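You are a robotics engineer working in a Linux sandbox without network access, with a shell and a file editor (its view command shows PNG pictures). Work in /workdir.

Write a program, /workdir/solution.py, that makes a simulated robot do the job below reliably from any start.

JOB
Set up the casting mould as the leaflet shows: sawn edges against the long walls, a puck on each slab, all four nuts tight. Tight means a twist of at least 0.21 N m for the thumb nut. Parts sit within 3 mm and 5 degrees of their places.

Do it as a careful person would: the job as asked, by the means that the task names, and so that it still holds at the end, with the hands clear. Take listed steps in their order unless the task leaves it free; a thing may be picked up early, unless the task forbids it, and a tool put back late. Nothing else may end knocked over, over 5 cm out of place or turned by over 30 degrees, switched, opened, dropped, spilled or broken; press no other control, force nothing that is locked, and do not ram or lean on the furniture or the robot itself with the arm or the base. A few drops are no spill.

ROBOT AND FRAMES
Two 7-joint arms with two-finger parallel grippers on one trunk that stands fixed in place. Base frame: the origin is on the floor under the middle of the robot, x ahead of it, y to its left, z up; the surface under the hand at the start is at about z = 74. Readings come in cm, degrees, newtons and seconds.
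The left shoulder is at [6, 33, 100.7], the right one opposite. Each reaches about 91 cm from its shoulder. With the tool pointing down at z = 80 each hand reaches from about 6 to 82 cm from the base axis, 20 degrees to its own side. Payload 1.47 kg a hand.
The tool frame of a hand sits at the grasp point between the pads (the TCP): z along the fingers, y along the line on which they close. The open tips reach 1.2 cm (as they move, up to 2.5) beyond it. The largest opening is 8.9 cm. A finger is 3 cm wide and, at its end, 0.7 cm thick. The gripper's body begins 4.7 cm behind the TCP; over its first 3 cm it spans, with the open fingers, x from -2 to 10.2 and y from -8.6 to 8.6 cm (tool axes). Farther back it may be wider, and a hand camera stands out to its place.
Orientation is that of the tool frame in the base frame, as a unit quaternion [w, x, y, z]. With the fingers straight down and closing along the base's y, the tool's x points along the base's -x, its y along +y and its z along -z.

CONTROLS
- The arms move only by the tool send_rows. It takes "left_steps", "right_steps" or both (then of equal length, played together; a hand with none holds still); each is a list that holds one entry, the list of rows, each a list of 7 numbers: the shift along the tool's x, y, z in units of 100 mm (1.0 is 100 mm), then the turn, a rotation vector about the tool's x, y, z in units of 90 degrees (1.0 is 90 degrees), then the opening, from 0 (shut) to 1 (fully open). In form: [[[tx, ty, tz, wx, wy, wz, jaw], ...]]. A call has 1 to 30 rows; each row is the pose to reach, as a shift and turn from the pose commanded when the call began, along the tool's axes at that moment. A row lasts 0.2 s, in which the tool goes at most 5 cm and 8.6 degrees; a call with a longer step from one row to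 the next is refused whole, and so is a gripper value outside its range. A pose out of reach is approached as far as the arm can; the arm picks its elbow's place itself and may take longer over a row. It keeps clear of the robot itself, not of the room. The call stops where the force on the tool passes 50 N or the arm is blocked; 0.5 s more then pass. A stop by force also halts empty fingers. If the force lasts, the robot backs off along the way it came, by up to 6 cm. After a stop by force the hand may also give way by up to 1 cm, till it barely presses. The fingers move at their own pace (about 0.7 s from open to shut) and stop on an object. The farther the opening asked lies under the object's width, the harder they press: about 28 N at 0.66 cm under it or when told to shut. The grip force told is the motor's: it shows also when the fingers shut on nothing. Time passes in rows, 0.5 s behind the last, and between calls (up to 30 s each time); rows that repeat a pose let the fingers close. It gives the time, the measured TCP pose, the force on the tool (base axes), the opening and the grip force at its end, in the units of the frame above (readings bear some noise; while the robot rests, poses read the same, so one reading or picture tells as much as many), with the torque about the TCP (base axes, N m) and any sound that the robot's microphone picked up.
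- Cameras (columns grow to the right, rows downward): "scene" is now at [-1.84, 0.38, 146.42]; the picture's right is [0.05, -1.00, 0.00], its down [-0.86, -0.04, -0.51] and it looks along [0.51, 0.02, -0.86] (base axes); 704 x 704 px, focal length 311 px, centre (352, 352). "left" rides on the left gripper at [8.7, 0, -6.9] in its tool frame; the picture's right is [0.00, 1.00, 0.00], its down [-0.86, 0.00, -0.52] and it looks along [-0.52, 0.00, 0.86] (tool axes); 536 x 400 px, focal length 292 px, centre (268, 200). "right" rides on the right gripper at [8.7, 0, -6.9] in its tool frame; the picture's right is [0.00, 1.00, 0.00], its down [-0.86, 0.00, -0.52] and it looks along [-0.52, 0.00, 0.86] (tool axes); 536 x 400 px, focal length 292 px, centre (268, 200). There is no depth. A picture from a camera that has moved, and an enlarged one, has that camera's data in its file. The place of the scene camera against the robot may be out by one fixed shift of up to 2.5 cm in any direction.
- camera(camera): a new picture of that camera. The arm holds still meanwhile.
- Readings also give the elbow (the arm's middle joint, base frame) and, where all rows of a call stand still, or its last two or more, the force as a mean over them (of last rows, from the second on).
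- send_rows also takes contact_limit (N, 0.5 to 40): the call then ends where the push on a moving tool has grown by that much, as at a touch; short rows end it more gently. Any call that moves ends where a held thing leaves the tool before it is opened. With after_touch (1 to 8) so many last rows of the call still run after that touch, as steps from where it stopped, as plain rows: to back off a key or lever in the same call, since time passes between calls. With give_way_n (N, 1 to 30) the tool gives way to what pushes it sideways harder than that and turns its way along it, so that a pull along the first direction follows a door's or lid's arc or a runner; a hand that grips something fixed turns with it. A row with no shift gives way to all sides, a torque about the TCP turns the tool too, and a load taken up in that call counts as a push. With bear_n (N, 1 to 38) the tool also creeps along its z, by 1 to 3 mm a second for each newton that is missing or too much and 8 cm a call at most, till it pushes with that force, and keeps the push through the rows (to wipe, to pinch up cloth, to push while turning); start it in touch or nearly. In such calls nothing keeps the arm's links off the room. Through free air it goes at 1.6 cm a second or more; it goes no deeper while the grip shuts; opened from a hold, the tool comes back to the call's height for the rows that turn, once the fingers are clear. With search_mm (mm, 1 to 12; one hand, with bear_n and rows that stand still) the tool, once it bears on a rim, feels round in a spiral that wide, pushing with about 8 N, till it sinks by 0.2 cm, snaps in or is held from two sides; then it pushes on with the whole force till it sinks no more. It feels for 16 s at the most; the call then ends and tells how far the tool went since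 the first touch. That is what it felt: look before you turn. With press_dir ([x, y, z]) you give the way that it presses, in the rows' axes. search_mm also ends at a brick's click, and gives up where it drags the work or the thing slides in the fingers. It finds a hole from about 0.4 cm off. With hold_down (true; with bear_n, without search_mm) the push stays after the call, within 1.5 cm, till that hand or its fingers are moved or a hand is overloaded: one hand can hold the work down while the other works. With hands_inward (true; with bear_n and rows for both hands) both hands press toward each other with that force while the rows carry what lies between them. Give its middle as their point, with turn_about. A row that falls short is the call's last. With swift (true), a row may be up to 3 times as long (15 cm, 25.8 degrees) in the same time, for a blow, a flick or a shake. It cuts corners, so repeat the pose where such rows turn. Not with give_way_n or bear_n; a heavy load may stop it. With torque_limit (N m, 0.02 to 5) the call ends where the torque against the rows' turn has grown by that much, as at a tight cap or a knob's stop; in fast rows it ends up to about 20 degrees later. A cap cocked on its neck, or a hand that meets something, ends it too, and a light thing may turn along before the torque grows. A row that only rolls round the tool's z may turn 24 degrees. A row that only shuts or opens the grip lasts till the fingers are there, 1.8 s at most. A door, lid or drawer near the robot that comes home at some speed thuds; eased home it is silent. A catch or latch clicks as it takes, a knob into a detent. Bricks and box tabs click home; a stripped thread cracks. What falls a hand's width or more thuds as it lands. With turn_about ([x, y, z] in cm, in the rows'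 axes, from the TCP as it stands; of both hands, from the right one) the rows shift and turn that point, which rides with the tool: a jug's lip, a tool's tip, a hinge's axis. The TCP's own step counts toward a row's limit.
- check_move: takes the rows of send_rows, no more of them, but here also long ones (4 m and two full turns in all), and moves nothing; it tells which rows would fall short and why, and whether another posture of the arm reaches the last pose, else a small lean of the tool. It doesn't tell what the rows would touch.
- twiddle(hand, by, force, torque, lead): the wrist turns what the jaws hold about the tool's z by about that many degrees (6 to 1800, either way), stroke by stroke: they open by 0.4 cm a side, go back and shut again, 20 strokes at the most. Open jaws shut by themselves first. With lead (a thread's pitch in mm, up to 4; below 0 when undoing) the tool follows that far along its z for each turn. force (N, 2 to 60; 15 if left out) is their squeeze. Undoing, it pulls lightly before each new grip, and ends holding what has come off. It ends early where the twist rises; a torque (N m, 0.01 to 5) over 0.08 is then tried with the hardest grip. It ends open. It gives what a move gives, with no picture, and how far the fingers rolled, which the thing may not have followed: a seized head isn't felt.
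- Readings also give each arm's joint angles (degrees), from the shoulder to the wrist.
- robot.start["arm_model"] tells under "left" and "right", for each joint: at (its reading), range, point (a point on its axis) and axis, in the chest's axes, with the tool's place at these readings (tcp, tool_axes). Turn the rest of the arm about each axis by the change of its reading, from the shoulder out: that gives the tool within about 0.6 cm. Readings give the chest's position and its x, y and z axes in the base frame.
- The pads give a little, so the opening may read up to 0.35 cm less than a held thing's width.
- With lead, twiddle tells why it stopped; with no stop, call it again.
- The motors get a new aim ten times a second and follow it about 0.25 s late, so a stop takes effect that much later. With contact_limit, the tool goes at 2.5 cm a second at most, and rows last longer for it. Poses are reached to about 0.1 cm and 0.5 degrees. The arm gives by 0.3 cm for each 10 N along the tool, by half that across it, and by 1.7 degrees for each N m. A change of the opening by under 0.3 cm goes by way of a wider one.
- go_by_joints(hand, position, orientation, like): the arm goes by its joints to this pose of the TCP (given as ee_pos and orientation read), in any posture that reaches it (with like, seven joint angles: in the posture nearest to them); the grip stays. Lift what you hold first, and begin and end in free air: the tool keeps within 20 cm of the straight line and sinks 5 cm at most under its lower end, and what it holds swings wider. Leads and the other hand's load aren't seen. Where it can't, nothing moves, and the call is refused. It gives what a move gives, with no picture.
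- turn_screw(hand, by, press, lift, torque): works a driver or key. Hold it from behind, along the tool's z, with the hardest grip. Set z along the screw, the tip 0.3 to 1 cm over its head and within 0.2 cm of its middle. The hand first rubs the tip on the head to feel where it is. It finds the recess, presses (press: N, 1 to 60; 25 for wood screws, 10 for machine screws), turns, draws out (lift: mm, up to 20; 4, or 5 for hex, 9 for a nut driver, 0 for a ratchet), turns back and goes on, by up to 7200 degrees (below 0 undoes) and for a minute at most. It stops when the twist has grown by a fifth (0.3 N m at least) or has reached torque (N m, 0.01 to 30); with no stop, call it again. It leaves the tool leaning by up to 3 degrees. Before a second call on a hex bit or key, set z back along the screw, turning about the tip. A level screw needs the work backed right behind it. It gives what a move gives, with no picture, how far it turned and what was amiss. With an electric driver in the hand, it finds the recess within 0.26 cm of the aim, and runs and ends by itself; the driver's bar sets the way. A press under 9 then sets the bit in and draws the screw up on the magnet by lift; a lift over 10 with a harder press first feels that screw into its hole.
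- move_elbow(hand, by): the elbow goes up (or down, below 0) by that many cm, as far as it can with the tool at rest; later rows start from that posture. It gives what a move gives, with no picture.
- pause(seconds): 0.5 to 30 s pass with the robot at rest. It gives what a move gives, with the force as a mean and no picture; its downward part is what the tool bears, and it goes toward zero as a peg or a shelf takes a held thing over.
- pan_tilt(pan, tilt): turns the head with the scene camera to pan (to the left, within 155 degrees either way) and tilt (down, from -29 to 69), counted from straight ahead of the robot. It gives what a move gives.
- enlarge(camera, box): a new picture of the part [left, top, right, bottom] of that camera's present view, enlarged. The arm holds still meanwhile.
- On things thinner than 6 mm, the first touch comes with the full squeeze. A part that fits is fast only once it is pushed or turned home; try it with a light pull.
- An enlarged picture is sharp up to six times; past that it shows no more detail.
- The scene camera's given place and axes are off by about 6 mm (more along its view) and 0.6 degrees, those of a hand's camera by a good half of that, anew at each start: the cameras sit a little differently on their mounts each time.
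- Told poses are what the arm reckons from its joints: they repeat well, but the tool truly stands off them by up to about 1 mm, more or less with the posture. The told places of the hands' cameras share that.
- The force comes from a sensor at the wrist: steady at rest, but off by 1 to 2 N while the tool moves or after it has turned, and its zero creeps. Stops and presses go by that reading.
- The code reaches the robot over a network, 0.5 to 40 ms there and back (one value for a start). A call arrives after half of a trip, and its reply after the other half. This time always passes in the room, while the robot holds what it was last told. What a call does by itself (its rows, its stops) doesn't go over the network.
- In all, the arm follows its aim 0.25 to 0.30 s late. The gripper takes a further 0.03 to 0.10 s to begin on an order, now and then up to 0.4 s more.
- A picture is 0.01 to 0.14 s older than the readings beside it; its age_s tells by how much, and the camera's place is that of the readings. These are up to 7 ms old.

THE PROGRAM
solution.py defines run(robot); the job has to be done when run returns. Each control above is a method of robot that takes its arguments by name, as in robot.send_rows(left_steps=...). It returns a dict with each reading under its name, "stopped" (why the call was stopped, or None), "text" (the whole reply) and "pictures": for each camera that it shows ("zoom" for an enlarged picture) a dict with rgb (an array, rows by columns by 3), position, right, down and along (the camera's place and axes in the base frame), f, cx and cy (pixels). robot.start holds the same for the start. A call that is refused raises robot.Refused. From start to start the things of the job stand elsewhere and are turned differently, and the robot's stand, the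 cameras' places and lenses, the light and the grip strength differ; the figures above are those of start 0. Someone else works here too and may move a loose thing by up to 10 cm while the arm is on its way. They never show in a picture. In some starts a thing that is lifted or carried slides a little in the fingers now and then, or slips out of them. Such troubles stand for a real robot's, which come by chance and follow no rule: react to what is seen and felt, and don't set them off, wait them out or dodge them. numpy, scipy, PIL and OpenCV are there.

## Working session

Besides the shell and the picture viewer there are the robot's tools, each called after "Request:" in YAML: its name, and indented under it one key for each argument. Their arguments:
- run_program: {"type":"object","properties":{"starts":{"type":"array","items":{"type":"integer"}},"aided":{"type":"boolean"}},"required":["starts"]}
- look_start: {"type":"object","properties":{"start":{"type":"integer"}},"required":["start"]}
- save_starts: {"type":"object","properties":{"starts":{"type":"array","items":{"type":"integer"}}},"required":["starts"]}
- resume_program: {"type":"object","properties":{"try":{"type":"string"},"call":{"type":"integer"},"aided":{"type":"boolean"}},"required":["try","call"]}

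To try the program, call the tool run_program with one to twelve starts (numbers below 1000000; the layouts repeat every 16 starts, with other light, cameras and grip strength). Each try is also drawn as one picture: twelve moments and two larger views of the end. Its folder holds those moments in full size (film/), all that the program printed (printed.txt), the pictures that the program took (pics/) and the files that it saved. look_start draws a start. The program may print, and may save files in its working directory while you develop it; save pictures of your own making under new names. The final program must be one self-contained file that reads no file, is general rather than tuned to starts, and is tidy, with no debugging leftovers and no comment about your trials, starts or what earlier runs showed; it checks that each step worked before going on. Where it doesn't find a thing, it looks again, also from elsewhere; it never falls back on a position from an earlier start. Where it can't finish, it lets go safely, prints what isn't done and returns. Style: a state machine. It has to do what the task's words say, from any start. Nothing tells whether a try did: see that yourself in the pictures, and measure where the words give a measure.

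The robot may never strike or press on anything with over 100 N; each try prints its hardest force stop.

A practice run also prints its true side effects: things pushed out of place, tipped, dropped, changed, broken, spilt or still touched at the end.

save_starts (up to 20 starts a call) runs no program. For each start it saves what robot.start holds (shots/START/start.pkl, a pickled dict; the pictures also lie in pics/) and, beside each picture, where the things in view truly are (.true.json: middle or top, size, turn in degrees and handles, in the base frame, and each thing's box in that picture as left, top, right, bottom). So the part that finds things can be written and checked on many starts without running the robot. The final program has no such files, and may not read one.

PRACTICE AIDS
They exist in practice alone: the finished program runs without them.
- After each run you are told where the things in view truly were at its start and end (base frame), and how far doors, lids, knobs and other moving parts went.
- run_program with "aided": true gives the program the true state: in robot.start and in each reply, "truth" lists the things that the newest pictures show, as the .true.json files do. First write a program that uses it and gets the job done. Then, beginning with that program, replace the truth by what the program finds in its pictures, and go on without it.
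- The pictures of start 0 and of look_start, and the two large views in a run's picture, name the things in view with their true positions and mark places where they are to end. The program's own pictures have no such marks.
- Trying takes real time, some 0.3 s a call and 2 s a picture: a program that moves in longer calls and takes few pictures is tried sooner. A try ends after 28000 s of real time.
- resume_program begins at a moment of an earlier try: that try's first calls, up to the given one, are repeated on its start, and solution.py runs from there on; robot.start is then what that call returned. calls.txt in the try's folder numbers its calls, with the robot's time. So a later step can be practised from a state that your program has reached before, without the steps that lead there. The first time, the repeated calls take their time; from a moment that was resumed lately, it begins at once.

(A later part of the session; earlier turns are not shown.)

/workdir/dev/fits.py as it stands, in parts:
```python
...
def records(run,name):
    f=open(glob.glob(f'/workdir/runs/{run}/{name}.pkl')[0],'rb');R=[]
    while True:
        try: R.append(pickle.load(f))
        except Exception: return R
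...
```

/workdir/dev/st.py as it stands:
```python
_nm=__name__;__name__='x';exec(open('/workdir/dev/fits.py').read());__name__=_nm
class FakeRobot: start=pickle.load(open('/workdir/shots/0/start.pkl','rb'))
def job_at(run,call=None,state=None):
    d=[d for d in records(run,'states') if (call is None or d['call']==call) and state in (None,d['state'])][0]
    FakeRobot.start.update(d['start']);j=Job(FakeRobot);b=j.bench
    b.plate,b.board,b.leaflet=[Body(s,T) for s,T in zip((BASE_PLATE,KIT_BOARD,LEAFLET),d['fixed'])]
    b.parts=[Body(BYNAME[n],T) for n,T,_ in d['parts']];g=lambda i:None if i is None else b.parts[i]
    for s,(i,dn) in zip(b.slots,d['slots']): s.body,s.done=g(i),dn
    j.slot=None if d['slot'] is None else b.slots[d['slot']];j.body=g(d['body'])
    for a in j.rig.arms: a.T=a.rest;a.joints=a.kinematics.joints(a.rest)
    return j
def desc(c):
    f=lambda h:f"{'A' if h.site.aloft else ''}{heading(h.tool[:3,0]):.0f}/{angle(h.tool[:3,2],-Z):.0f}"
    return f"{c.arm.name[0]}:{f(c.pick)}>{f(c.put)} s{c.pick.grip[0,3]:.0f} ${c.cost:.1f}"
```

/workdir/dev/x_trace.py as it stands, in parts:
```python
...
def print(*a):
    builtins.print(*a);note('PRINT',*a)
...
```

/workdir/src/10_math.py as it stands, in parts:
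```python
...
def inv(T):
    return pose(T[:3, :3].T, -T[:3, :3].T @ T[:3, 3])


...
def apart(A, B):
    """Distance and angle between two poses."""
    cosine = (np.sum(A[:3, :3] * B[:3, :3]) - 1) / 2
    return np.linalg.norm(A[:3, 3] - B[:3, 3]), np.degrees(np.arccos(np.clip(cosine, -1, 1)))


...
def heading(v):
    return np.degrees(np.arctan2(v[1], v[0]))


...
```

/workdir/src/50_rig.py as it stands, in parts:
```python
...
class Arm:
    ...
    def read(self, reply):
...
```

View /workdir/m.png

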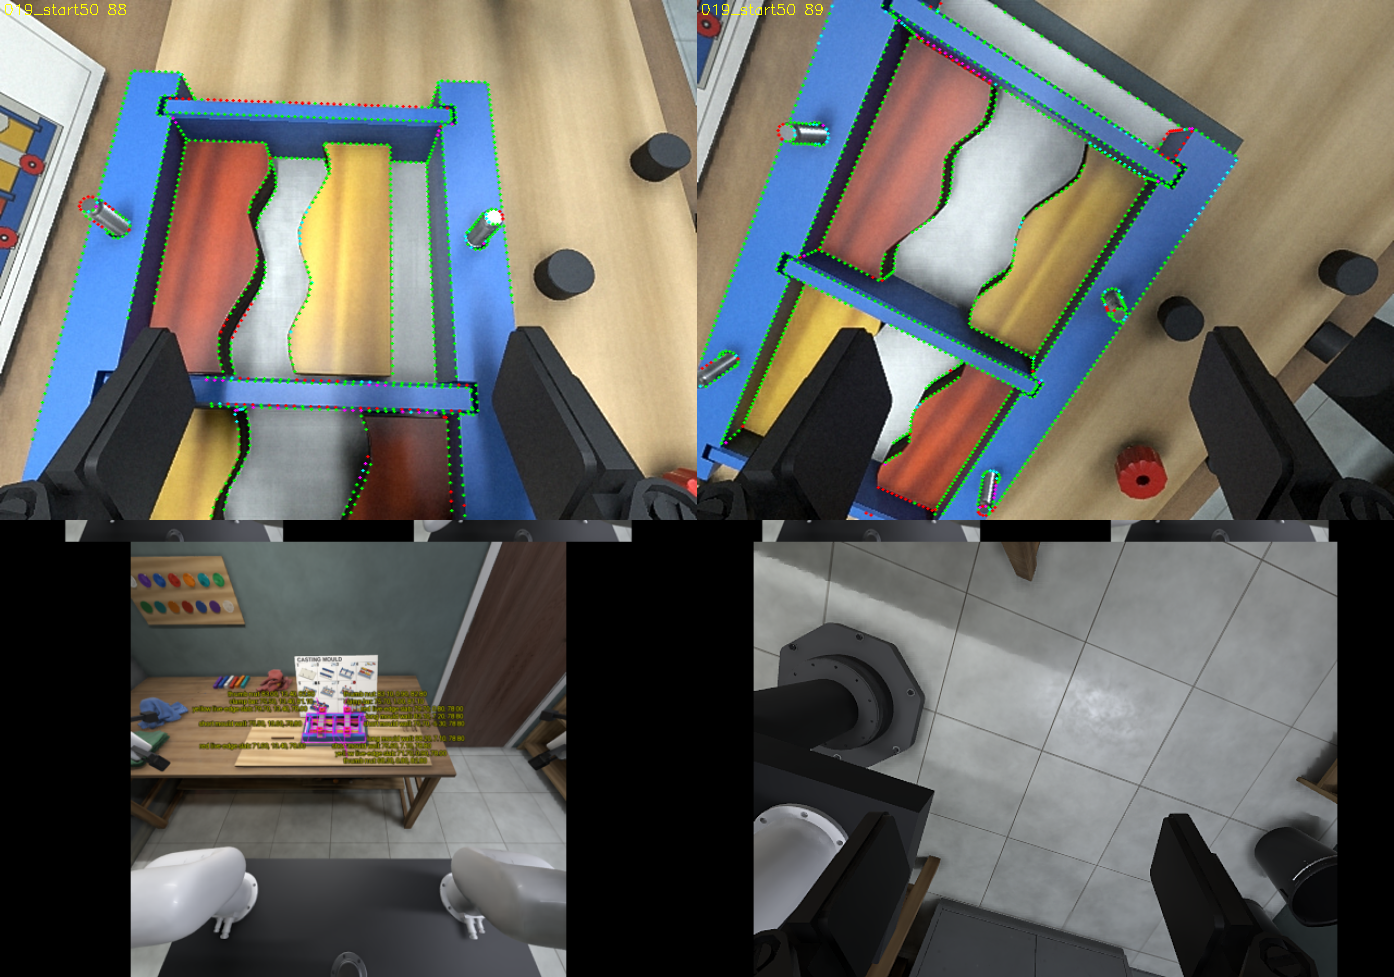

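```bash
cd /workdir && export OMP_NUM_THREADS=1 OPENBLAS_NUM_THREADS=1; cat > dev/t50.py <<'E'
exec(open('/workdir/dev/st.py').read())
for run in sys.argv[1:]:
    last=None;out=[]
    for d in records(run,'states'):
        T=d['fixed'][0]
        if d['call']<50: continue
        if last is None or np.linalg.norm((T-last)[:2,3])>.17 or apart(T,last)[1]>.5:
            if last is not None: out.append(f"#{d['call']} {prev}/{d['slot']} {(T-last)[:2,3].round(2)} {heading((T@inv(last))[:3,0]):.1f}")
            last=T
        prev=d['state']
    print(run,*out,sep=' | ')
E
python3 dev/t50.py 019_start{49,50,51,52,60}; grep -n "track yellow slab 1 v \[[0-9]*, " runs/019_start50/trace.txt | sed -E 's/^[0-9]*://; s/ v \[[^]]*\]//; s/ +/ /g' | cut -c1-100 | head -9; W=130 dev/tr 019_start50 1160 1185 | grep -v "STATE\|view"
```

```text
019_start49 | #220 fit_in/3 [ 0.08 -0.16] -0.0 | #266 fit_in/5 [-0.09  0.27] -0.2 | #296 fit_in/6 [ 0.04 -0.27] 0.3 | #327 fit_in/7 [-0.03  0.32] -0.1 | #380 fit_in/8 [ 0.1  -0.32] -0.0 | #411 fit_in/9 [-0.13  0.25] 0.1 | #1035 tighten/17 [-0.22  0.08] 0.6
019_start50 | #1051 tighten/16 [-0.21  0.07] 0.2 | #1174 start_nut/18 [-0.15  0.17] -0.0
019_start51 | #930 start_nut/17 [0.1  0.11] 0.6 | #1142 tighten/18 [-0.21  0.03] 0.2
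019_start52 | #869 tighten/16 [ 0.04 -0.27] -0.4 | #1143 review/None [-0.27  0.04] -0.2
019_start60 | #712 tighten/15 [-0.14 -0.11] 0.2
#444 846s track yellow slab 1 0.92 d [ 0.03 0.01 0.12 -1.08 0.02 1.7 ]
#640 1201s track yellow slab 1 0.72 d [ 0.03 0.02 -0.04 -0.21 -1.5 -0.01]
#640 1201s track yellow slab 1 0.65 d [-0.01 0.01 -0.01 0.46 1.45 -0.12]
#829 1583s track yellow slab 1 0.70 d [ 0.02 -0. -0.03 0.1 -1.67 0.2 ]
#829 1583s track yellow slab 1 0.53 d [ 0.02 -0.02 -0.02 0.46 1.45 0.4 ]
#1274 2543s track yellow slab 1 0.69 d [ 0.03 -0.01 -0.03 -0.09 -1.77 0.05]
#1274 2543s track yellow slab 1 0.58 d [ 0.4 0. -0.04 0.53 2.24 0.58]
#1321 2630s track yellow slab 1 0.70 d [ 0.01 0.01 -0.03 -0.12 -1.63 0.14]
#1321 2630s track yellow slab 1 0.63 d [ 0.01 0.02 -0.04 0.47 1.41 -0.1 ]
#1160 2296s > r 6r p [44.08 23.88 79.91] f [0.7 -0.9 0.4] t [0.09 -0.07 0.01] gap 5.2 0.0
#1161 2299s > r 12r L4.0 p [46.16 23.87 77.11] f [-0.3 -0.1 0.5] t [0.01 0.01 0.01] gap 5.2 0.1
#1162 2300s > r 2r p [46.17 23.84 77.09] f [-0.5 0.3 0.1] t [-0.03 -0.01 0 ] gap 3.2 27.6
#1163 2301s > r 3r L15 p [46.13 23.8 78.64] f [0.1 -0.3 -0.8] t [0.04 -0.03 0.02] gap 3.2 28.1
#1164 2308s > r 30r p [59.74 6.1 86.26] f [-0.8 1.4 -1.1] t [-0.11 0.07 0.01] gap 3.08 28.2
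#1165 2310s > r 7r p [61.92 3.25 86.79] f [-1.3 1.2 -1.1] t [-0.09 -0.01 -0.04] gap 3.08 27.5
#1166 2310s track base plate 19 v [169] 0.69 d [-0.01 0.06 0 0. 0 0.12]
#1166 2310s track thumb nut 1 v [169] 0.89 d [-0.14 0.01 0.05 -0.04 1.82 0 ]
#1167 2313s > r 8r L5 p [62.53 0.9 86.47] f [0. -0.1 -0.1] t [0.02 0.01 0.03] gap 3.08 28.4
#1168 2316s > r 22r L3 p [62.55 0.81 85.67] f [-0.5 -0.1 0 ] t [-0.03 0 -0.02] gap 3.08 27.9 stopped in row 15 (right hand): the f
#1169 2319s > r 10r {'torque_limit': 0.17} p [62.71 1.54 85.63] f [0.6 -0.1 2.5] t [-0.01 0.13 -0.04] gap 3.08 27.9
#1170 2320s > r 10r L3 p [62.72 1.54 85.63] f [0.1 0.7 0.4] t [-0.29 0.1 -0.01] gap 3.08 28.8 stopped in row 6 (right hand): the f
#1171 2322s > r 3r p [62.72 1.54 85.63] f [1.3 1.7 0.1] t [-0.31 0.12 -0.03] gap 3.08 28.4
#1172 2323s > r 2r p [62.71 1.53 85.64] f [-0.2 0.1 -0.1] t [-0.02 -0.02 0.01] gap 4.17 0.1
#1173 2325s > r 10r p [60.4 3.79 91.86] f [0.1 0.3 -0.5] t [-0.06 -0.01 0 ] gap 4.17 0.1
#1174 2327s > r 2r p [60.4 3.79 91.85] f [0.1 0.3 -0.2] t [-0.04 0.01 -0.01] gap 8.87 0.1
#1175 2330s > r go_by_joints {'hand': 'right'} p [34.94 -55.98 101.69] f [0.2 0.5 0.1] t [-0.07 0.1 0.01] gap 8.87 0.1
#1176 2332s > r 6r p [34.99 -55.97 101.69] f [0.4 0.5 -0.1] t [-0.07 0.13 0.02] gap 8.87 0.1
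#1177 2336s > l go_by_joints {'hand': 'left'} p [62.13 -0.84 91.56] f [0.1 -0.7 0 ] t [0.1 0.02 0.01] gap 8.84 0.1
#1178 2338s > l 6r p [62.19 -0.92 91.52] f [0. -0.4 0 ] t [0.06 0 0. ] gap 8.84 0.0
#1179 2338s track base plate 20 v [170] 0.76 d [0.04 0 0 0 0. 0 ]
#1179 2338s track thumb nut 1 v [170] 0.93 d [0. 0 0.18 0.01 -0.04 0 ]
#1180 2340s > l 6r p [62.58 -0.11 88.89] f [0.1 -0.4 -0.1] t [0.06 0.01 0 ] gap 4.32 0.1
#1181 2343s > l 12r L4.0 p [63.08 0.66 85.53] f [0.3 0 -0.1] t [0. 0.04 0.01] gap 4.32 0.1
#1182 2344s > l 2r p [63.08 0.71 85.6 ] f [0. 0.9 -0.1] t [0.04 0.01 0.01] gap 3.04 8.0
#1183 2350s > l 25r {'torque_limit': 0.17} p [63.45 1.28 85.52] f [-0.1 0.4 0.1] t [-0.04 -0.02 0 ] gap 3.04 8.2
#1184 2351s > l 2r p [63.45 1.28 85.52] f [-0.1 0.1 0 ] t [-0.02 -0.02 0 ] gap 4.4 0.1
#1185 2354s > l 14r {'swift': True} p [63.04 0.65 85.51] f [-0.1 0 0. ] t [0.01 -0.01 -0.01] gap 4.4 0.0
```

```bash
cd /workdir && cat > dev/hard <<'E'
#!/usr/bin/env python3
# hard RUN from to limit: calls with a large force
import sys,re,glob
for f in sorted(glob.glob(f'/workdir/runs/{sys.argv[1]}/trace.txt')):
  out=[]
  for l in open(f):
    m=re.match(r'#(\d+) (\d+)s +> ([lr]) (\d+)r (.*?)p \[(.*?)\] z .*? f \[(.*?)\] t \[(.*?)\] gap (\S+)',l)
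    if m and int(sys.argv[2])<=int(m[1])<=int(sys.argv[3]) and 'inward' not in l:
        F=[float(x) for x in m[7].split()]
        if sum(x*x for x in F)**.5>float(sys.argv[4]): out.append(f"#{m[1]} "+','.join(f'{x:.0f}' for x in F)+' t'+','.join(f'{100*float(x):.0f}' for x in m[8].split())+f' g{float(m[9]):.1f}')
  print(f.split('/')[-2],*out,sep=' | ')
E
chmod +x dev/hard; dev/hard 019_start50 640 1250 4; dev/hard 019_start50 1228 1247 0
```

```text
019_start50 | #1047 -5,1,1 t-15,14,39 g3.0 | #1095 2,-4,0 t-1,-9,4 g3.1 | #1105 4,-5,0 t-7,-7,5 g3.0 | #1109 4,-4,1 t-10,-1,5 g3.0 | #1113 4,-5,0 t-7,-7,3 g3.0 | #1123 4,-2,0 t-4,-8,6 g3.0 | #1138 4,-2,0 t2,-4,29 g3.2 | #1141 4,-2,-0 t7,-5,17 g3.2 | #1142 5,-2,-0 t2,-9,23 g3.2 | #1143 4,-2,0 t11,-1,21 g3.2 | #1144 5,-2,-0 t-4,-12,17 g3.2 | #1148 -0,-0,-4 t-26,2,9 g3.0
019_start50 | #1228 0,-0,-0 t4,3,2 g3.0 | #1229 -3,1,0 t3,3,0 g3.0 | #1230 -0,-0,0 t2,-4,0 g4.3 | #1231 -0,-0,0 t2,-2,-1 g4.3 | #1232 -2,1,1 t3,0,0 g3.0 | #1233 -0,0,-0 t-1,3,-3 g3.0 | #1234 0,0,-0 t-2,4,-2 g4.3 | #1235 0,-0,-0 t2,1,0 g4.3 | #1236 0,0,-0 t1,3,0 g4.3 | #1237 0,-0,-0 t0,-7,-3 g3.0 | #1238 2,-3,-0 t9,5,15 g3.0 | #1239 -0,-1,-0 t2,-21,11 g3.0 | #1240 -0,-0,-0 t3,-5,25 g3.0 | #1241 -1,0,-0 t-19,-31,15 g3.0 | #1242 -2,1,0 t-10,-18,20 g3.0 | #1243 2,-2,0 t6,-6,36 g3.0 | #1244 0,-0,-0 t2,1,1 g4.3 | #1245 0,-0,-0 t4,1,1 g4.9 | #1246 0,-0,-0 t5,6,2 g4.9 | #1247 0,-0,-0 t4,5,1 g8.9
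```

```bash
cd /workdir && wc -l src/* && cat src/70_hands.py
```

```text
    92 src/10_math.py
   130 src/20_kin.py
   414 src/30_shapes.py
   310 src/40_vision.py
   232 src/45_find.py
   280 src/50_rig.py
   203 src/55_bench.py
   244 src/60_plan.py
   149 src/62_choose.py
   254 src/65_eyes.py
   233 src/70_hands.py
   104 src/75_nuts.py
   218 src/80_job.py
  2863 total

# ---------------------------------------------------------------------------
# Handling
# ---------------------------------------------------------------------------

BOTH_HANDS = dict(hands_inward=True, bear_n=12)
NUDGES = [np.zeros(3)] + [apply(turn(Z, a), radius * X) for radius, angles in
                          ((0.13, (90, 270, 0, 180)), (0.24, range(45, 405, 45))) for a in angles]


class Hands:
    def __init__(self, rig, bench, eyes, planner):
        self.rig, self.bench, self.eyes, self.planner = rig, bench, eyes, planner

    def feel(self, arm, goal, limit=4.0, step=0.3):
        """Goes slowly to the goal, or till the hand touches something. Returns the way that is left."""
        self.rig.play({arm: line(arm.T, goal, step, 3)}, contact_limit=limit)
        return apart(arm.T, goal)[0]

    def stand_off(self, hold, onward):
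        """Brings the open hand to where it can look at the part and then go straight in."""
        arm, rig = hold.arm, self.rig
        if not rig.other(arm).held:
            rig.park(rig.other(arm), self.bench.obstacles())
        arm.jaw = FULL_GAP
        rig.travel(arm, backed(hold.tool, STANDOFF), self.bench.obstacles(), onward)

    def reach_in(self, arm, tool, opening):
        """Goes in from the stand-off. Tells whether the open fingers got round the part."""
        arm.jaw = opening
        self.rig.drive({arm: line(arm.T, backed(tool, 3.5), 0.9)})
        if abs(arm.gap - opening) > 0.3:
            self.rig.set_jaw(arm, opening)
        left = self.feel(arm, tool)
        if left > 0.15:
            self.rig.move(arm, backed(arm.T, 0.2))
        return left < 0.45

    def grasp(self, hold, body):
        """Tells whether the part came squarely between the pads."""
        arm = hold.arm
        seen = hold.part if hold.site.aloft else hold.site.origin
        body.T = body.T @ inv(seen) @ hold.pose
        if not self.reach_in(arm, body.T @ hold.grip, hold.opening):
            return False
        self.rig.set_jaw(arm, 0)
        if not -0.55 < arm.gap - hold.width < 0.4 + apart(seen, hold.part)[1] / 40:
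            return False
        planned = inv(hold.grip)
        arm.held, arm.grip = body, shift((apply(inv(arm.T), body.p) - planned[:3, 3]) * [1, 0, 1]) @ planned
        arm.width = arm.gap
        body.T = arm.T @ arm.grip
        return True

    def check_hold(self, body):
        if any(arm.has_lost_hold() for arm in self.rig.holders(body)):
            raise Trouble(f"the {body.shape.name} slipped out of the fingers")

    def guide(self, body, path, **options):
        """Takes a part through these poses, with one hand or between two."""
        rig, arms = self.rig, self.rig.holders(body)
        paths = {arm: [T @ inv(body.T) @ arm.T for T in path] for arm in arms}
        if len(arms) == 1:
            rig.play(paths, **options)
        else:
            seat = inv(rig.frame_between_hands()) @ body.T
            rig.play(paths, **BOTH_HANDS)
            body.T = rig.frame_between_hands() @ seat
            for arm in arms:
                arm.take(body)
        self.check_hold(body)

    def bring(self, body, T, onward=anywhere):
        """Carries a part to a pose, over whatever is in the way."""
        arms = self.rig.holders(body)
        if len(arms) == 2:
            high = raised(body.T, max(0, T[2, 3] - body.p[2]))
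            for goal in (high, T):
                self.guide(body, settled(line(body.T, goal, 0.7, 2)))
        else:
            self.rig.travel(arms[0], T @ inv(arms[0].grip), self.bench.obstacles(body), onward)
            self.check_hold(body)

    def lift(self, body, height=1.5):
        goal = raised(body.T, height)
        self.guide(body, line(body.T, goal, 0.5), contact_limit=15)
        if goal[2, 3] - body.p[2] > 0.4:
            raise Trouble(f"the {body.shape.name} does not come up")

    def sink(self, body, T, height, limit, step):
        """Lowers a part till it is at a height above the pose T, or touches. Returns its height then.

        Two hands feel their way step by step, since a stop by force would slacken their hold.
        """
        arms, path = self.rig.holders(body), line(body.T, raised(T, height), step, 1)
        unloaded = sum(arm.force[2] for arm in arms)
        for piece in [path] if len(arms) == 1 else [[U] for U in path]:
            self.guide(body, piece, contact_limit=limit)
            if sum(arm.force[2] for arm in arms) - unloaded > limit:
                break
        return body.p[2] - T[2, 3]

    def lower(self, body, T):
        """Lowers a part all the way to the pose T, giving way to its guides. Returns the height that is left."""
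        arms = self.rig.holders(body)
        unloaded = sum(arm.force for arm in arms)
        for _ in range(5):
            if body.p[2] - T[2, 3] < 0.55 or self.sink(body, T, 0.35, 6, 0.3) < 0.55:
                return self.sink(body, T, -0.3, 3, 0.08)
            T = shift(np.clip((sum(arm.force for arm in arms) - unloaded) / 50, -0.1, 0.1) * [1, 1, 0]) @ T
        return body.p[2] - T[2, 3]

    def hover(self, body, T):
        """Takes a part from its lookout to a pose just above its place."""
        over = pose(T[:3, :3], np.r_[T[:2, 3], max(T[2, 3], body.p[2])])
        self.guide(body, settled(line(body.T, over, 0.5, 2) + line(over, T, 0.4)), contact_limit=5)

    def feel_in(self, body, T, entry, nudges):
        """Tries spots round the pose T till the part goes in between its guides. Returns that pose, or None."""
        clear = entry + 0.35
        for nudge in nudges:
            aim = shift(nudge) @ T
            self.guide(body, settled([raised(body.T, T[2, 3] + clear - body.p[2]), raised(aim, clear)]))
            height = self.sink(body, aim, entry - 0.75, 2.5, 0.07)
            if height < entry - 0.5:
                return aim
            clear = max(height, entry) + 0.2
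        return None

    def look_out(self, body, slot, T, careful):
        """Holds a part where the camera sees both it and its place, and measures them."""
        arms, bench = self.rig.holders(body), self.bench
        aside = unit(((T @ inv(arms[0].grip))[:3, 1] if len(arms) == 1 else X) * [1, 1, 0])
        aside *= np.sign(aside @ (bench.plate.p - T[:3, 3] + arms[0].inward(T[:3, 3])))
        lookout = shift(aside * (0 if slot.shape in (PUCK, *SLABS) else 2.5)) @ raised(T, slot.entry + HOVER + 0.4)
        load = Hull.joined([arm.load().moved(inv(arm.grip)) for arm in arms])
        while load.moved(lookout).gap(bench.obstacles(body)) < 0.9 and lookout[2, 3] < SWING_LEVEL:
            lookout = raised(lookout, 0.7)
        self.bring(body, lookout, self.planner.can_reach(arms[0], *(U @ inv(arms[0].grip) for U in (lookout, T))))
        self.eyes.line_up(body, T[:3, 3], careful)
        self.check_hold(body)

    def check_room(self, body, T):
        """The hand has to fit into the mould with the part as it now sits in the fingers."""
        arm, *others = self.rig.holders(body)
        if not others and gripper(arm.gap).moved(raised(T, 0.2) @ inv(arm.grip)).gap(self.bench.obstacles(body)) < -0.1:
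            raise Trouble(f"the {body.shape.name} has slid too far in the fingers")

    def place(self, body, slot, offset):
        """Lines a held part up with its slot by sight and by touch, and lowers it there."""
        for attempt in range(3):
            self.look_out(body, slot, self.bench.aim_for(slot) @ offset, attempt > 0 or slot.shape is SHORT_WALL)
            T = self.bench.aim_for(slot) @ offset
            self.check_room(body, T)
            self.hover(body, raised(T, slot.entry + 0.45))
            aim = self.feel_in(body, T, slot.entry, NUDGES[:(1, 5, 13)[attempt]]) if slot.entry else T
            if aim is not None and self.lower(body, aim) < (0.3 if attempt < 2 else slot.entry - 1):
                return
            self.lift(body, max(0.3, T[2, 3] + slot.entry + 0.6 - body.p[2]))
        raise Trouble(f"the {slot.name} does not go in")

    def set_down(self, body, hold):
        self.bring(body, hover_over(hold) @ inv(hold.grip), self.planner.can_put(hold))
        self.eyes.measure_grip([self.rig.snap(hold.arm.camera)], body)
        self.hover(body, raised(hold.pose, min(hold.site.entry, 3)))
        if self.lower(body, hold.pose) > 0.8:
            raise Trouble(f"something is under the {body.shape.name}")

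    def release(self, arm, opening=0.0):
        """Lets go, draws back and opens wide."""
        arm.held = None
        self.rig.set_jaw(arm, max(opening, arm.gap + 0.5))
        self.withdraw(arm)

    def withdraw(self, arm):
        path = [backed(arm.T, d) for d in (0.4, 1, 1.8, 2.8, 4, 5.5, 6.6, STANDOFF)]
        if gripper(FULL_GAP).moved(path[-1]).gap(self.bench.obstacles()) < 0.8:
            path += line(path[-1], raised(path[-1], 3), 1.0)
        self.rig.play({arm: settled(path)})
        self.rig.set_jaw(arm, FULL_GAP)

    def get_clear(self, arm):
        """Frees a hand, wherever it is; what it still holds is first lowered till it rests on something."""
        if arm.held:
            self.feel(arm, raised(arm.T, TABLE_TOP - arm.T[2, 3]), 3)
        if arm.held or gripper(FULL_GAP).moved(arm.T).gap(self.bench.obstacles()) < 2.5:
            self.release(arm, arm.gap + 0.8)
        elif arm.gap < FULL_GAP - 0.5:
            self.rig.set_jaw(arm, FULL_GAP)

    def clasp(self, wall):
        """Takes a long wall that stands on the plate by its ends, between the shut fingers of both hands."""
        rig, frame = self.rig, shift(wall.p) @ turn(Z, (heading(wall.T[:3, 1]) + 90) % 180 - 90)
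        holds = self.planner.end_holds()
        for arm, T in holds.items():
            high, far = (frame @ shift(x, arm.side, z) @ T for x, z in ((0, 3.5), (self.bench.plate.p[0] + STUD_X - wall.p[0], 7)))
            rig.set_jaw(arm, 0)
            rig.travel(arm, high, self.bench.obstacles(), self.planner.can_reach(arm, high, far, raised(far, -7)))
        rig.drive({arm: line(arm.T, frame @ shift(0, 0.5 * arm.side, 0) @ T, 0.5) for arm, T in holds.items()}, contact_limit=5)
        rig.play({arm: [arm.T] * 6 for arm in rig.arms}, **BOTH_HANDS)
        gaps = [apply(inv(frame), arm.T[:3, 3])[1] - T[1, 3] for arm, T in holds.items()]
        if abs(gaps[0] - gaps[1]) > 0.8:
            raise Trouble("the hands don't bear on the long wall's ends")
        wall.T = shift(np.mean(gaps) * frame[:3, 1]) @ wall.T
        for arm in rig.arms:
            arm.take(wall)
            arm.width = 0

    def unclasp(self):
        rig = self.rig
        for arm in rig.arms:
            arm.held = None
        rig.play({arm: line(arm.T, shift(2.6 * arm.side * Y) @ arm.T, 0.3) for arm in rig.arms})
        rig.drive({arm: line(arm.T, backed(arm.T, STANDOFF + 2), 1.5) for arm in rig.arms})
        for arm in rig.arms:
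            rig.set_jaw(arm, FULL_GAP)

    def drag(self, body, arm, path):
        """Slides a part under the shut fingers, on a path that leads down, along and up. Tells whether it met something."""
        rig, obstacles = self.rig, self.bench.obstacles()
        way = path[2][:3, 3] - path[1][:3, 3]
        rig.park(rig.other(arm), obstacles)
        rig.set_jaw(arm, 0)
        rig.travel(arm, path[0], obstacles, self.planner.can_reach(arm, *path))
        if self.feel(arm, raised(path[1], 0.5)) < 0.3 and self.feel(arm, raised(path[1], -0.4), 3, 0.1) > 0.1:
            rig.play({arm: [arm.T] * 2 + settled(line(arm.T, shift(way) @ arm.T, 0.25))},
                     bear_n=4, press_dir=(-arm.T[2, :3]).tolist(), contact_limit=18)
            body.T = shift((arm.T[:3, 3] - path[1][:3, 3]) * [1, 1, 0]) @ body.T
        loaded = arm.force
        rig.move(arm, shift(Z - 0.15 * unit(way)) @ arm.T, 0.3)
        resistance = (arm.force - loaded) @ unit(way)
        self.withdraw(arm)
        return resistance > 3
```

```bash
cd /workdir && cat src/75_nuts.py src/80_job.py
```

```text
# ---------------------------------------------------------------------------
# The thumb nuts
# ---------------------------------------------------------------------------

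THREAD_PITCH = 0.125
THREAD_START = 0.67
NUT_WIDTH = 3.05
SEATING_TWIST, WANTED_TWIST = 0.17, 0.34


class Wrench:
    def __init__(self, hands):
        self.hands, self.rig, self.bench, self.eyes = hands, hands.rig, hands.bench, hands.eyes

    def stroke(self, arm, axis, degrees, press=0.0):
        """Turns the gripped nut clockwise till the twist rises. Returns how far it went, and whether that stopped it."""
        start = arm.T
        path = arc(raised(start, -press), axis, -degrees, 8, -THREAD_PITCH * degrees / 360)
        stopped = self.rig.play({arm: path + path[-1:]}, torque_limit=SEATING_TWIST)
        return apart(start, arm.T)[1], bool(stopped)

    def is_caught(self, arm):
        """Whether the thread holds the gripped nut against a light pull."""
        start = arm.T
        caught = self.hands.feel(arm, raised(start, 0.6), 3, 0.06) > 0.2
        if caught:
            self.rig.move(arm, start)
        return caught

    def start(self, nut, slot, hold):
        """Sets a held nut on its stud and turns it till the thread has caught."""
        arm, hands = hold.arm, self.hands
        for attempt in range(3):
            hands.look_out(nut, slot, self.bench.pose_of(slot) @ hold.flip, attempt > 0)
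            T, height = self.bench.pose_of(slot) @ hold.flip, slot.entry
            for nudge in NUDGES[:(1, 5, 13)[attempt]]:
                hands.hover(nut, shift(nudge) @ raised(T, height + 0.6))
                height = max(slot.entry, hands.sink(nut, shift(nudge) @ T, THREAD_START - 0.5, 3, 0.06))
                if height < slot.entry + 0.2 * (attempt + 1):
                    self.stroke(arm, nut.p, (hold.site.spins - 1) * SPIN_STEP, 0.08)
                    if self.is_caught(arm):
                        return
                hands.lift(nut, max(0.1, T[2, 3] + height + 0.6 - nut.p[2]))
        raise Trouble(f"the {slot.name} does not catch")

    def locate(self, arm, slot):
        """Measures where the stud is, and how high the nut sits on it."""
        view, nut = self.rig.snap(arm.camera), slot.body
        seen = self.eyes.follow_mould([view], nut.p)
        home = self.bench.pose_of(slot)
        nut.T = raised(home, nut.p[2] - home[2, 3])
        if not seen or track([view], [nut], [0.03, 0.03, 0.3, 0.5, 0.5, 0.01], shift(nut.p), self.bench.scenery()) < 0.45:
            raise Trouble(f"the {slot.name} is not seen on its stud")
        return float(np.clip(nut.p[2] - home[2, 3], 0, slot.entry))

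    def twist(self, arm, axis):
        """The torque on the hand about the stud."""
        return arm.torque[2] + np.cross(arm.T[:3, 3] - axis, arm.force)[2] / 100

    def cinch(self, arm, axis, opening):
        """Grips hard and turns in small steps, reading the twist at rest. Tells whether it came up to that wanted."""
        rig = self.rig
        rig.play({arm: [arm.T] * 3})
        unloaded = self.twist(arm, axis)
        rig.set_jaw(arm, 0)
        turned = twist = 0.0
        while turned < 42 and twist < WANTED_TWIST:
            step = float(np.interp(twist, (0.1, WANTED_TWIST), (3, 1.2)))
            rig.play({arm: settled([turned_about(arm.T, axis, Z, -step)])})
            turned, twist = turned + step, self.twist(arm, axis) - unloaded
        rig.set_jaw(arm, opening)
        return twist >= WANTED_TWIST

    def tighten(self, slot):
        """Runs a started nut down stroke by stroke, and makes it tight."""
        rig, hands = self.rig, self.hands
        hold, degrees, onward = hands.planner.strokes(slot)
        arm = hold.arm
        hands.stand_off(hold, onward)
        height = self.locate(arm, slot)

        def start():
            return raised(self.bench.pose_of(slot), height) @ hold.flip @ hold.grip

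        if not hands.reach_in(arm, start(), hold.opening):
            raise Trouble(f"the fingers don't get round the {slot.name}")
        unseen = 0
        for _ in range(round(3600 / degrees) + 4):
            axis = self.bench.pose_of(slot)[:3, 3]
            rig.set_jaw(arm, NUT_WIDTH - 0.28)
            turned, seated = self.stroke(arm, axis, degrees)
            unseen, height = unseen + turned, max(0, height - THREAD_PITCH * turned / 360)
            rig.set_jaw(arm, hold.opening)
            rig.play({arm: settled(arc(arm.T, axis, turned, 18)[:-1] + [start()])}, swift=True)
            if (seated or (height < 0.02 and unseen > 500)) and self.cinch(arm, axis, hold.opening):
                slot.body.T = self.bench.pose_of(slot)
                hands.release(arm, hold.opening)
                return
            if seated or unseen > 500:
                slot.body.T = raised(self.bench.pose_of(slot), height)
                height, unseen = (height + self.locate(arm, slot)) / 2, 0
                rig.move(arm, start())
        raise Trouble(f"the {slot.name} does not get tight")

# ---------------------------------------------------------------------------
# The job, as a state machine: each state does one step, checks it and returns the next state
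# ---------------------------------------------------------------------------

MOST_TROUBLES = 6
MOST_PLANS = 12


class Job:
    def __init__(self, robot):
        self.rig, self.bench = Rig(robot), Bench()
        self.eyes, self.planner = Eyes(self.rig, self.bench), Planner(self.rig, self.bench)
        self.hands = Hands(self.rig, self.bench, self.eyes, self.planner)
        self.wrench = Wrench(self.hands)
        self.slot = self.body = self.plan = self.target = self.stand = None
        self.troubles, self.plans = collections.Counter(), collections.Counter()

    def run(self):
        state = self.begin
        while state:
            state = self.step(state)

    def step(self, state):
        try:
            return state()
        except Trouble as trouble:
            print(f"Trouble: {trouble}")
            self.troubles[self.slot] += 1
            return self.let_go if state == self.put_back else self.report if state == self.let_go else self.put_back

    def begin(self):
        for arm in self.rig.arms:
            self.rig.park(arm, self.bench.obstacles())
        if self.troubles[self.slot] >= MOST_TROUBLES:
            return self.report
        if not self.bench.plate:
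            self.eyes.find_mould()
        return self.survey

    def survey(self):
        self.eyes.survey()
        return self.choose

    def choose(self):
        self.slot = next((slot for slot in self.bench.slots if not slot.done), None)
        self.plans[self.slot] += 1
        if not self.slot:
            return self.review
        if self.plans[self.slot] > MOST_PLANS:
            raise Trouble(f"the {self.slot.name} comes no nearer to its place")
        if self.slot.body:
            return self.tighten if self.slot.shape is NUT else self.push_home
        self.body, self.plan, self.target = self.planner.plan(self.slot)
        return self.approach if self.plan else self.drag_free

    def drag_free(self):
        arm, path = self.planner.drag_free(self.body)
        self.hands.drag(self.body, arm, path)
        if not self.eyes.inspect(arm, self.body):
            raise Trouble(f"the {self.body.shape.name} was lost from sight")
        return self.choose

    def approach(self):
        carry, body = self.plan[0], self.body
        self.hands.stand_off(carry.pick, self.planner.can_carry(carry))
        before = body.T
        score = self.eyes.confirm(self.rig.snap(carry.arm.camera), body)
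        distance, degrees = apart(before, body.T)
        if score > LIKELY and distance < 0.7 and degrees < 8:
            return self.pick
        body.T = before
        return self.seek

    def seek(self):
        if not self.eyes.inspect(self.plan[0].arm, self.body):
            raise Trouble(f"the {self.body.shape.name} is not where it was")
        return self.choose

    def pick(self):
        hold, body = self.plan[0].pick, self.body
        if not (self.hands.grasp(hold, body) and self.eyes.sits_as_planned(hold.arm)):
            self.hands.release(hold.arm, hold.opening)
            hold.distrust()
            return self.seek
        self.hands.lift(body)
        return self.deliver

    def deliver(self):
        site = self.plan[0].put.site
        if site.origin is None:
            return self.hand_over if site.aloft else self.set_down
        return self.start_nut if self.slot.shape is NUT else self.fit_in

    def hand_over(self):
        give, carry, body = self.plan[0].put, self.plan[1], self.body
        can_put = self.planner.can_put(give)
        self.hands.bring(body, give.pose, lambda joints: can_put(joints) and leaves_room(give.arm, joints, carry.pick))
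        self.hands.stand_off(carry.pick, self.planner.can_carry(carry))
        views = [self.rig.snap(arm.camera) for arm in (give.arm, carry.arm)]
        if self.eyes.measure_grip(views, body) < LIKELY:
            raise Trouble(f"the {body.shape.name} is not seen in the hand as it should be")
        seen = Body(body.shape, body.T)
        track(views[1:], [seen], [0.1] * 3 + [0.5] * 3, seen.T, [])
        if not self.hands.grasp(carry.pick, seen):
            raise Trouble(f"the {carry.arm.name} hand did not get the {body.shape.name}")
        carry.arm.held = body
        self.plan.pop(0)
        self.hands.release(give.arm, give.opening)
        self.rig.park(give.arm, self.bench.obstacles())
        return self.deliver

    def set_down(self):
        put = self.plan[0].put
        self.hands.set_down(self.body, put)
        self.hands.release(put.arm, put.opening)
        self.body.T = self.body.shape.resting(levelled(put.part), Body(self.body.shape, put.part).bottom())
        if self.eyes.confirm(self.rig.snap(put.arm.camera), self.body) < LIKELY:
            return self.seek
        if put.site is self.target and self.body.moved_since(put.part) < 1.5:
            self.rig.park(put.arm, self.bench.obstacles())
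            return self.fit_in_with_both_hands
        return self.choose

    def fit_in(self):
        put = self.plan[0].put
        self.hands.place(self.body, self.slot, inv(put.site.origin) @ put.pose)
        self.hands.release(put.arm, put.opening)
        return self.verified([put.arm])

    def fit_in_with_both_hands(self):
        self.hands.clasp(self.body)
        self.stand = self.body.T
        self.hands.place(self.body, self.slot, np.eye(4))
        self.hands.unclasp()
        return self.verified(self.rig.arms)

    def push_home(self):
        self.body = self.slot.body
        arm, path = self.planner.drag_home(self.slot)
        met_wall = self.hands.drag(self.body, arm, path)
        following = self.verified([arm])
        self.slot.done &= met_wall or self.bench.misplacement(self.slot, self.body)[0][1] < 0.12
        return following

    def verified(self, arms):
        """Looks with these hands whether the part is in its slot."""
        views, slot, body = [self.rig.snap(arm.camera) for arm in arms], self.slot, self.body
        slot.body = None
        if body.bottom() > self.bench.pose_of(slot)[2, 3] - slot.shape.half[2] + 0.6:
            raise Trouble(f"the {slot.name} did not go all the way down")
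        self.eyes.follow_mould(views, body.p)
        body.T = levelled(raised(body.T, self.bench.pose_of(slot)[2, 3] - body.p[2]))
        score = self.eyes.confirm(views[0], body)
        if score > LIKELY and self.bench.has_entered(slot, body):
            self.bench.enter(slot, body)
        elif score < LIKELY or slot.shape is not PUCK:
            raise Trouble(f"the {slot.name} is not seen in its place")
        return self.choose

    def start_nut(self):
        put = self.plan[0].put
        self.wrench.start(self.body, self.slot, put)
        self.hands.release(put.arm, put.opening)
        self.bench.enter(self.slot, self.body)
        return self.tighten

    def tighten(self):
        self.wrench.tighten(self.slot)
        self.slot.done = True
        return self.choose

    def review(self):
        """Looks the finished mould over from all round."""
        for arm in self.rig.arms:
            self.rig.park(arm, self.bench.obstacles())
        zooms, views, _ = self.eyes.tour(())
        if self.eyes.check_mould(zooms[:1] + views):
            self.eyes.survey()
        return self.report if all(slot.done for slot in self.bench.slots) else self.choose

    def put_back(self):
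        """After trouble: sets down what is still held."""
        hands, body = self.hands, self.body
        for carry in self.plan or ():
            carry.pick.distrust()
        for arm in self.rig.arms:
            if arm.held:
                self.rig.call("pause", seconds=1)
                arm.held = None if arm.has_lost_hold() else arm.held
        arms = self.rig.holders(body) if body else []
        if len(arms) == 2:
            hands.bring(body, raised(self.stand, STUD_HEIGHT + 1))
            hands.lower(body, self.stand)
        elif arms:
            arm, hold = arms[0], self.plan[0].pick
            hands.get_clear(self.rig.other(arm))
            self.rig.park(self.rig.other(arm), self.bench.obstacles())
            if hold.site.aloft:
                hold = self.bench.stage_for(body).hold(arm, hold.grip_number) or self.plan[0].put
            hands.lift(body, max(0.5, PLATE_TOP + STUD_HEIGHT + 0.7 - body.bottom()))
            hands.set_down(body, hold)
        return self.let_go

    def let_go(self):
        if all(arm.held for arm in self.rig.arms):
            self.hands.unclasp()
        for arm in self.rig.arms:
            self.hands.get_clear(arm)
        return self.begin if self.troubles[self.slot] <= MOST_TROUBLES else self.report

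    def report(self):
        undone = [slot.name for slot in self.bench.slots if not slot.done]
        print("Not done: " + ", ".join(undone) if undone else "The mould is set up and all four nuts are tight.")


def run(robot):
    Job(robot).run()
```

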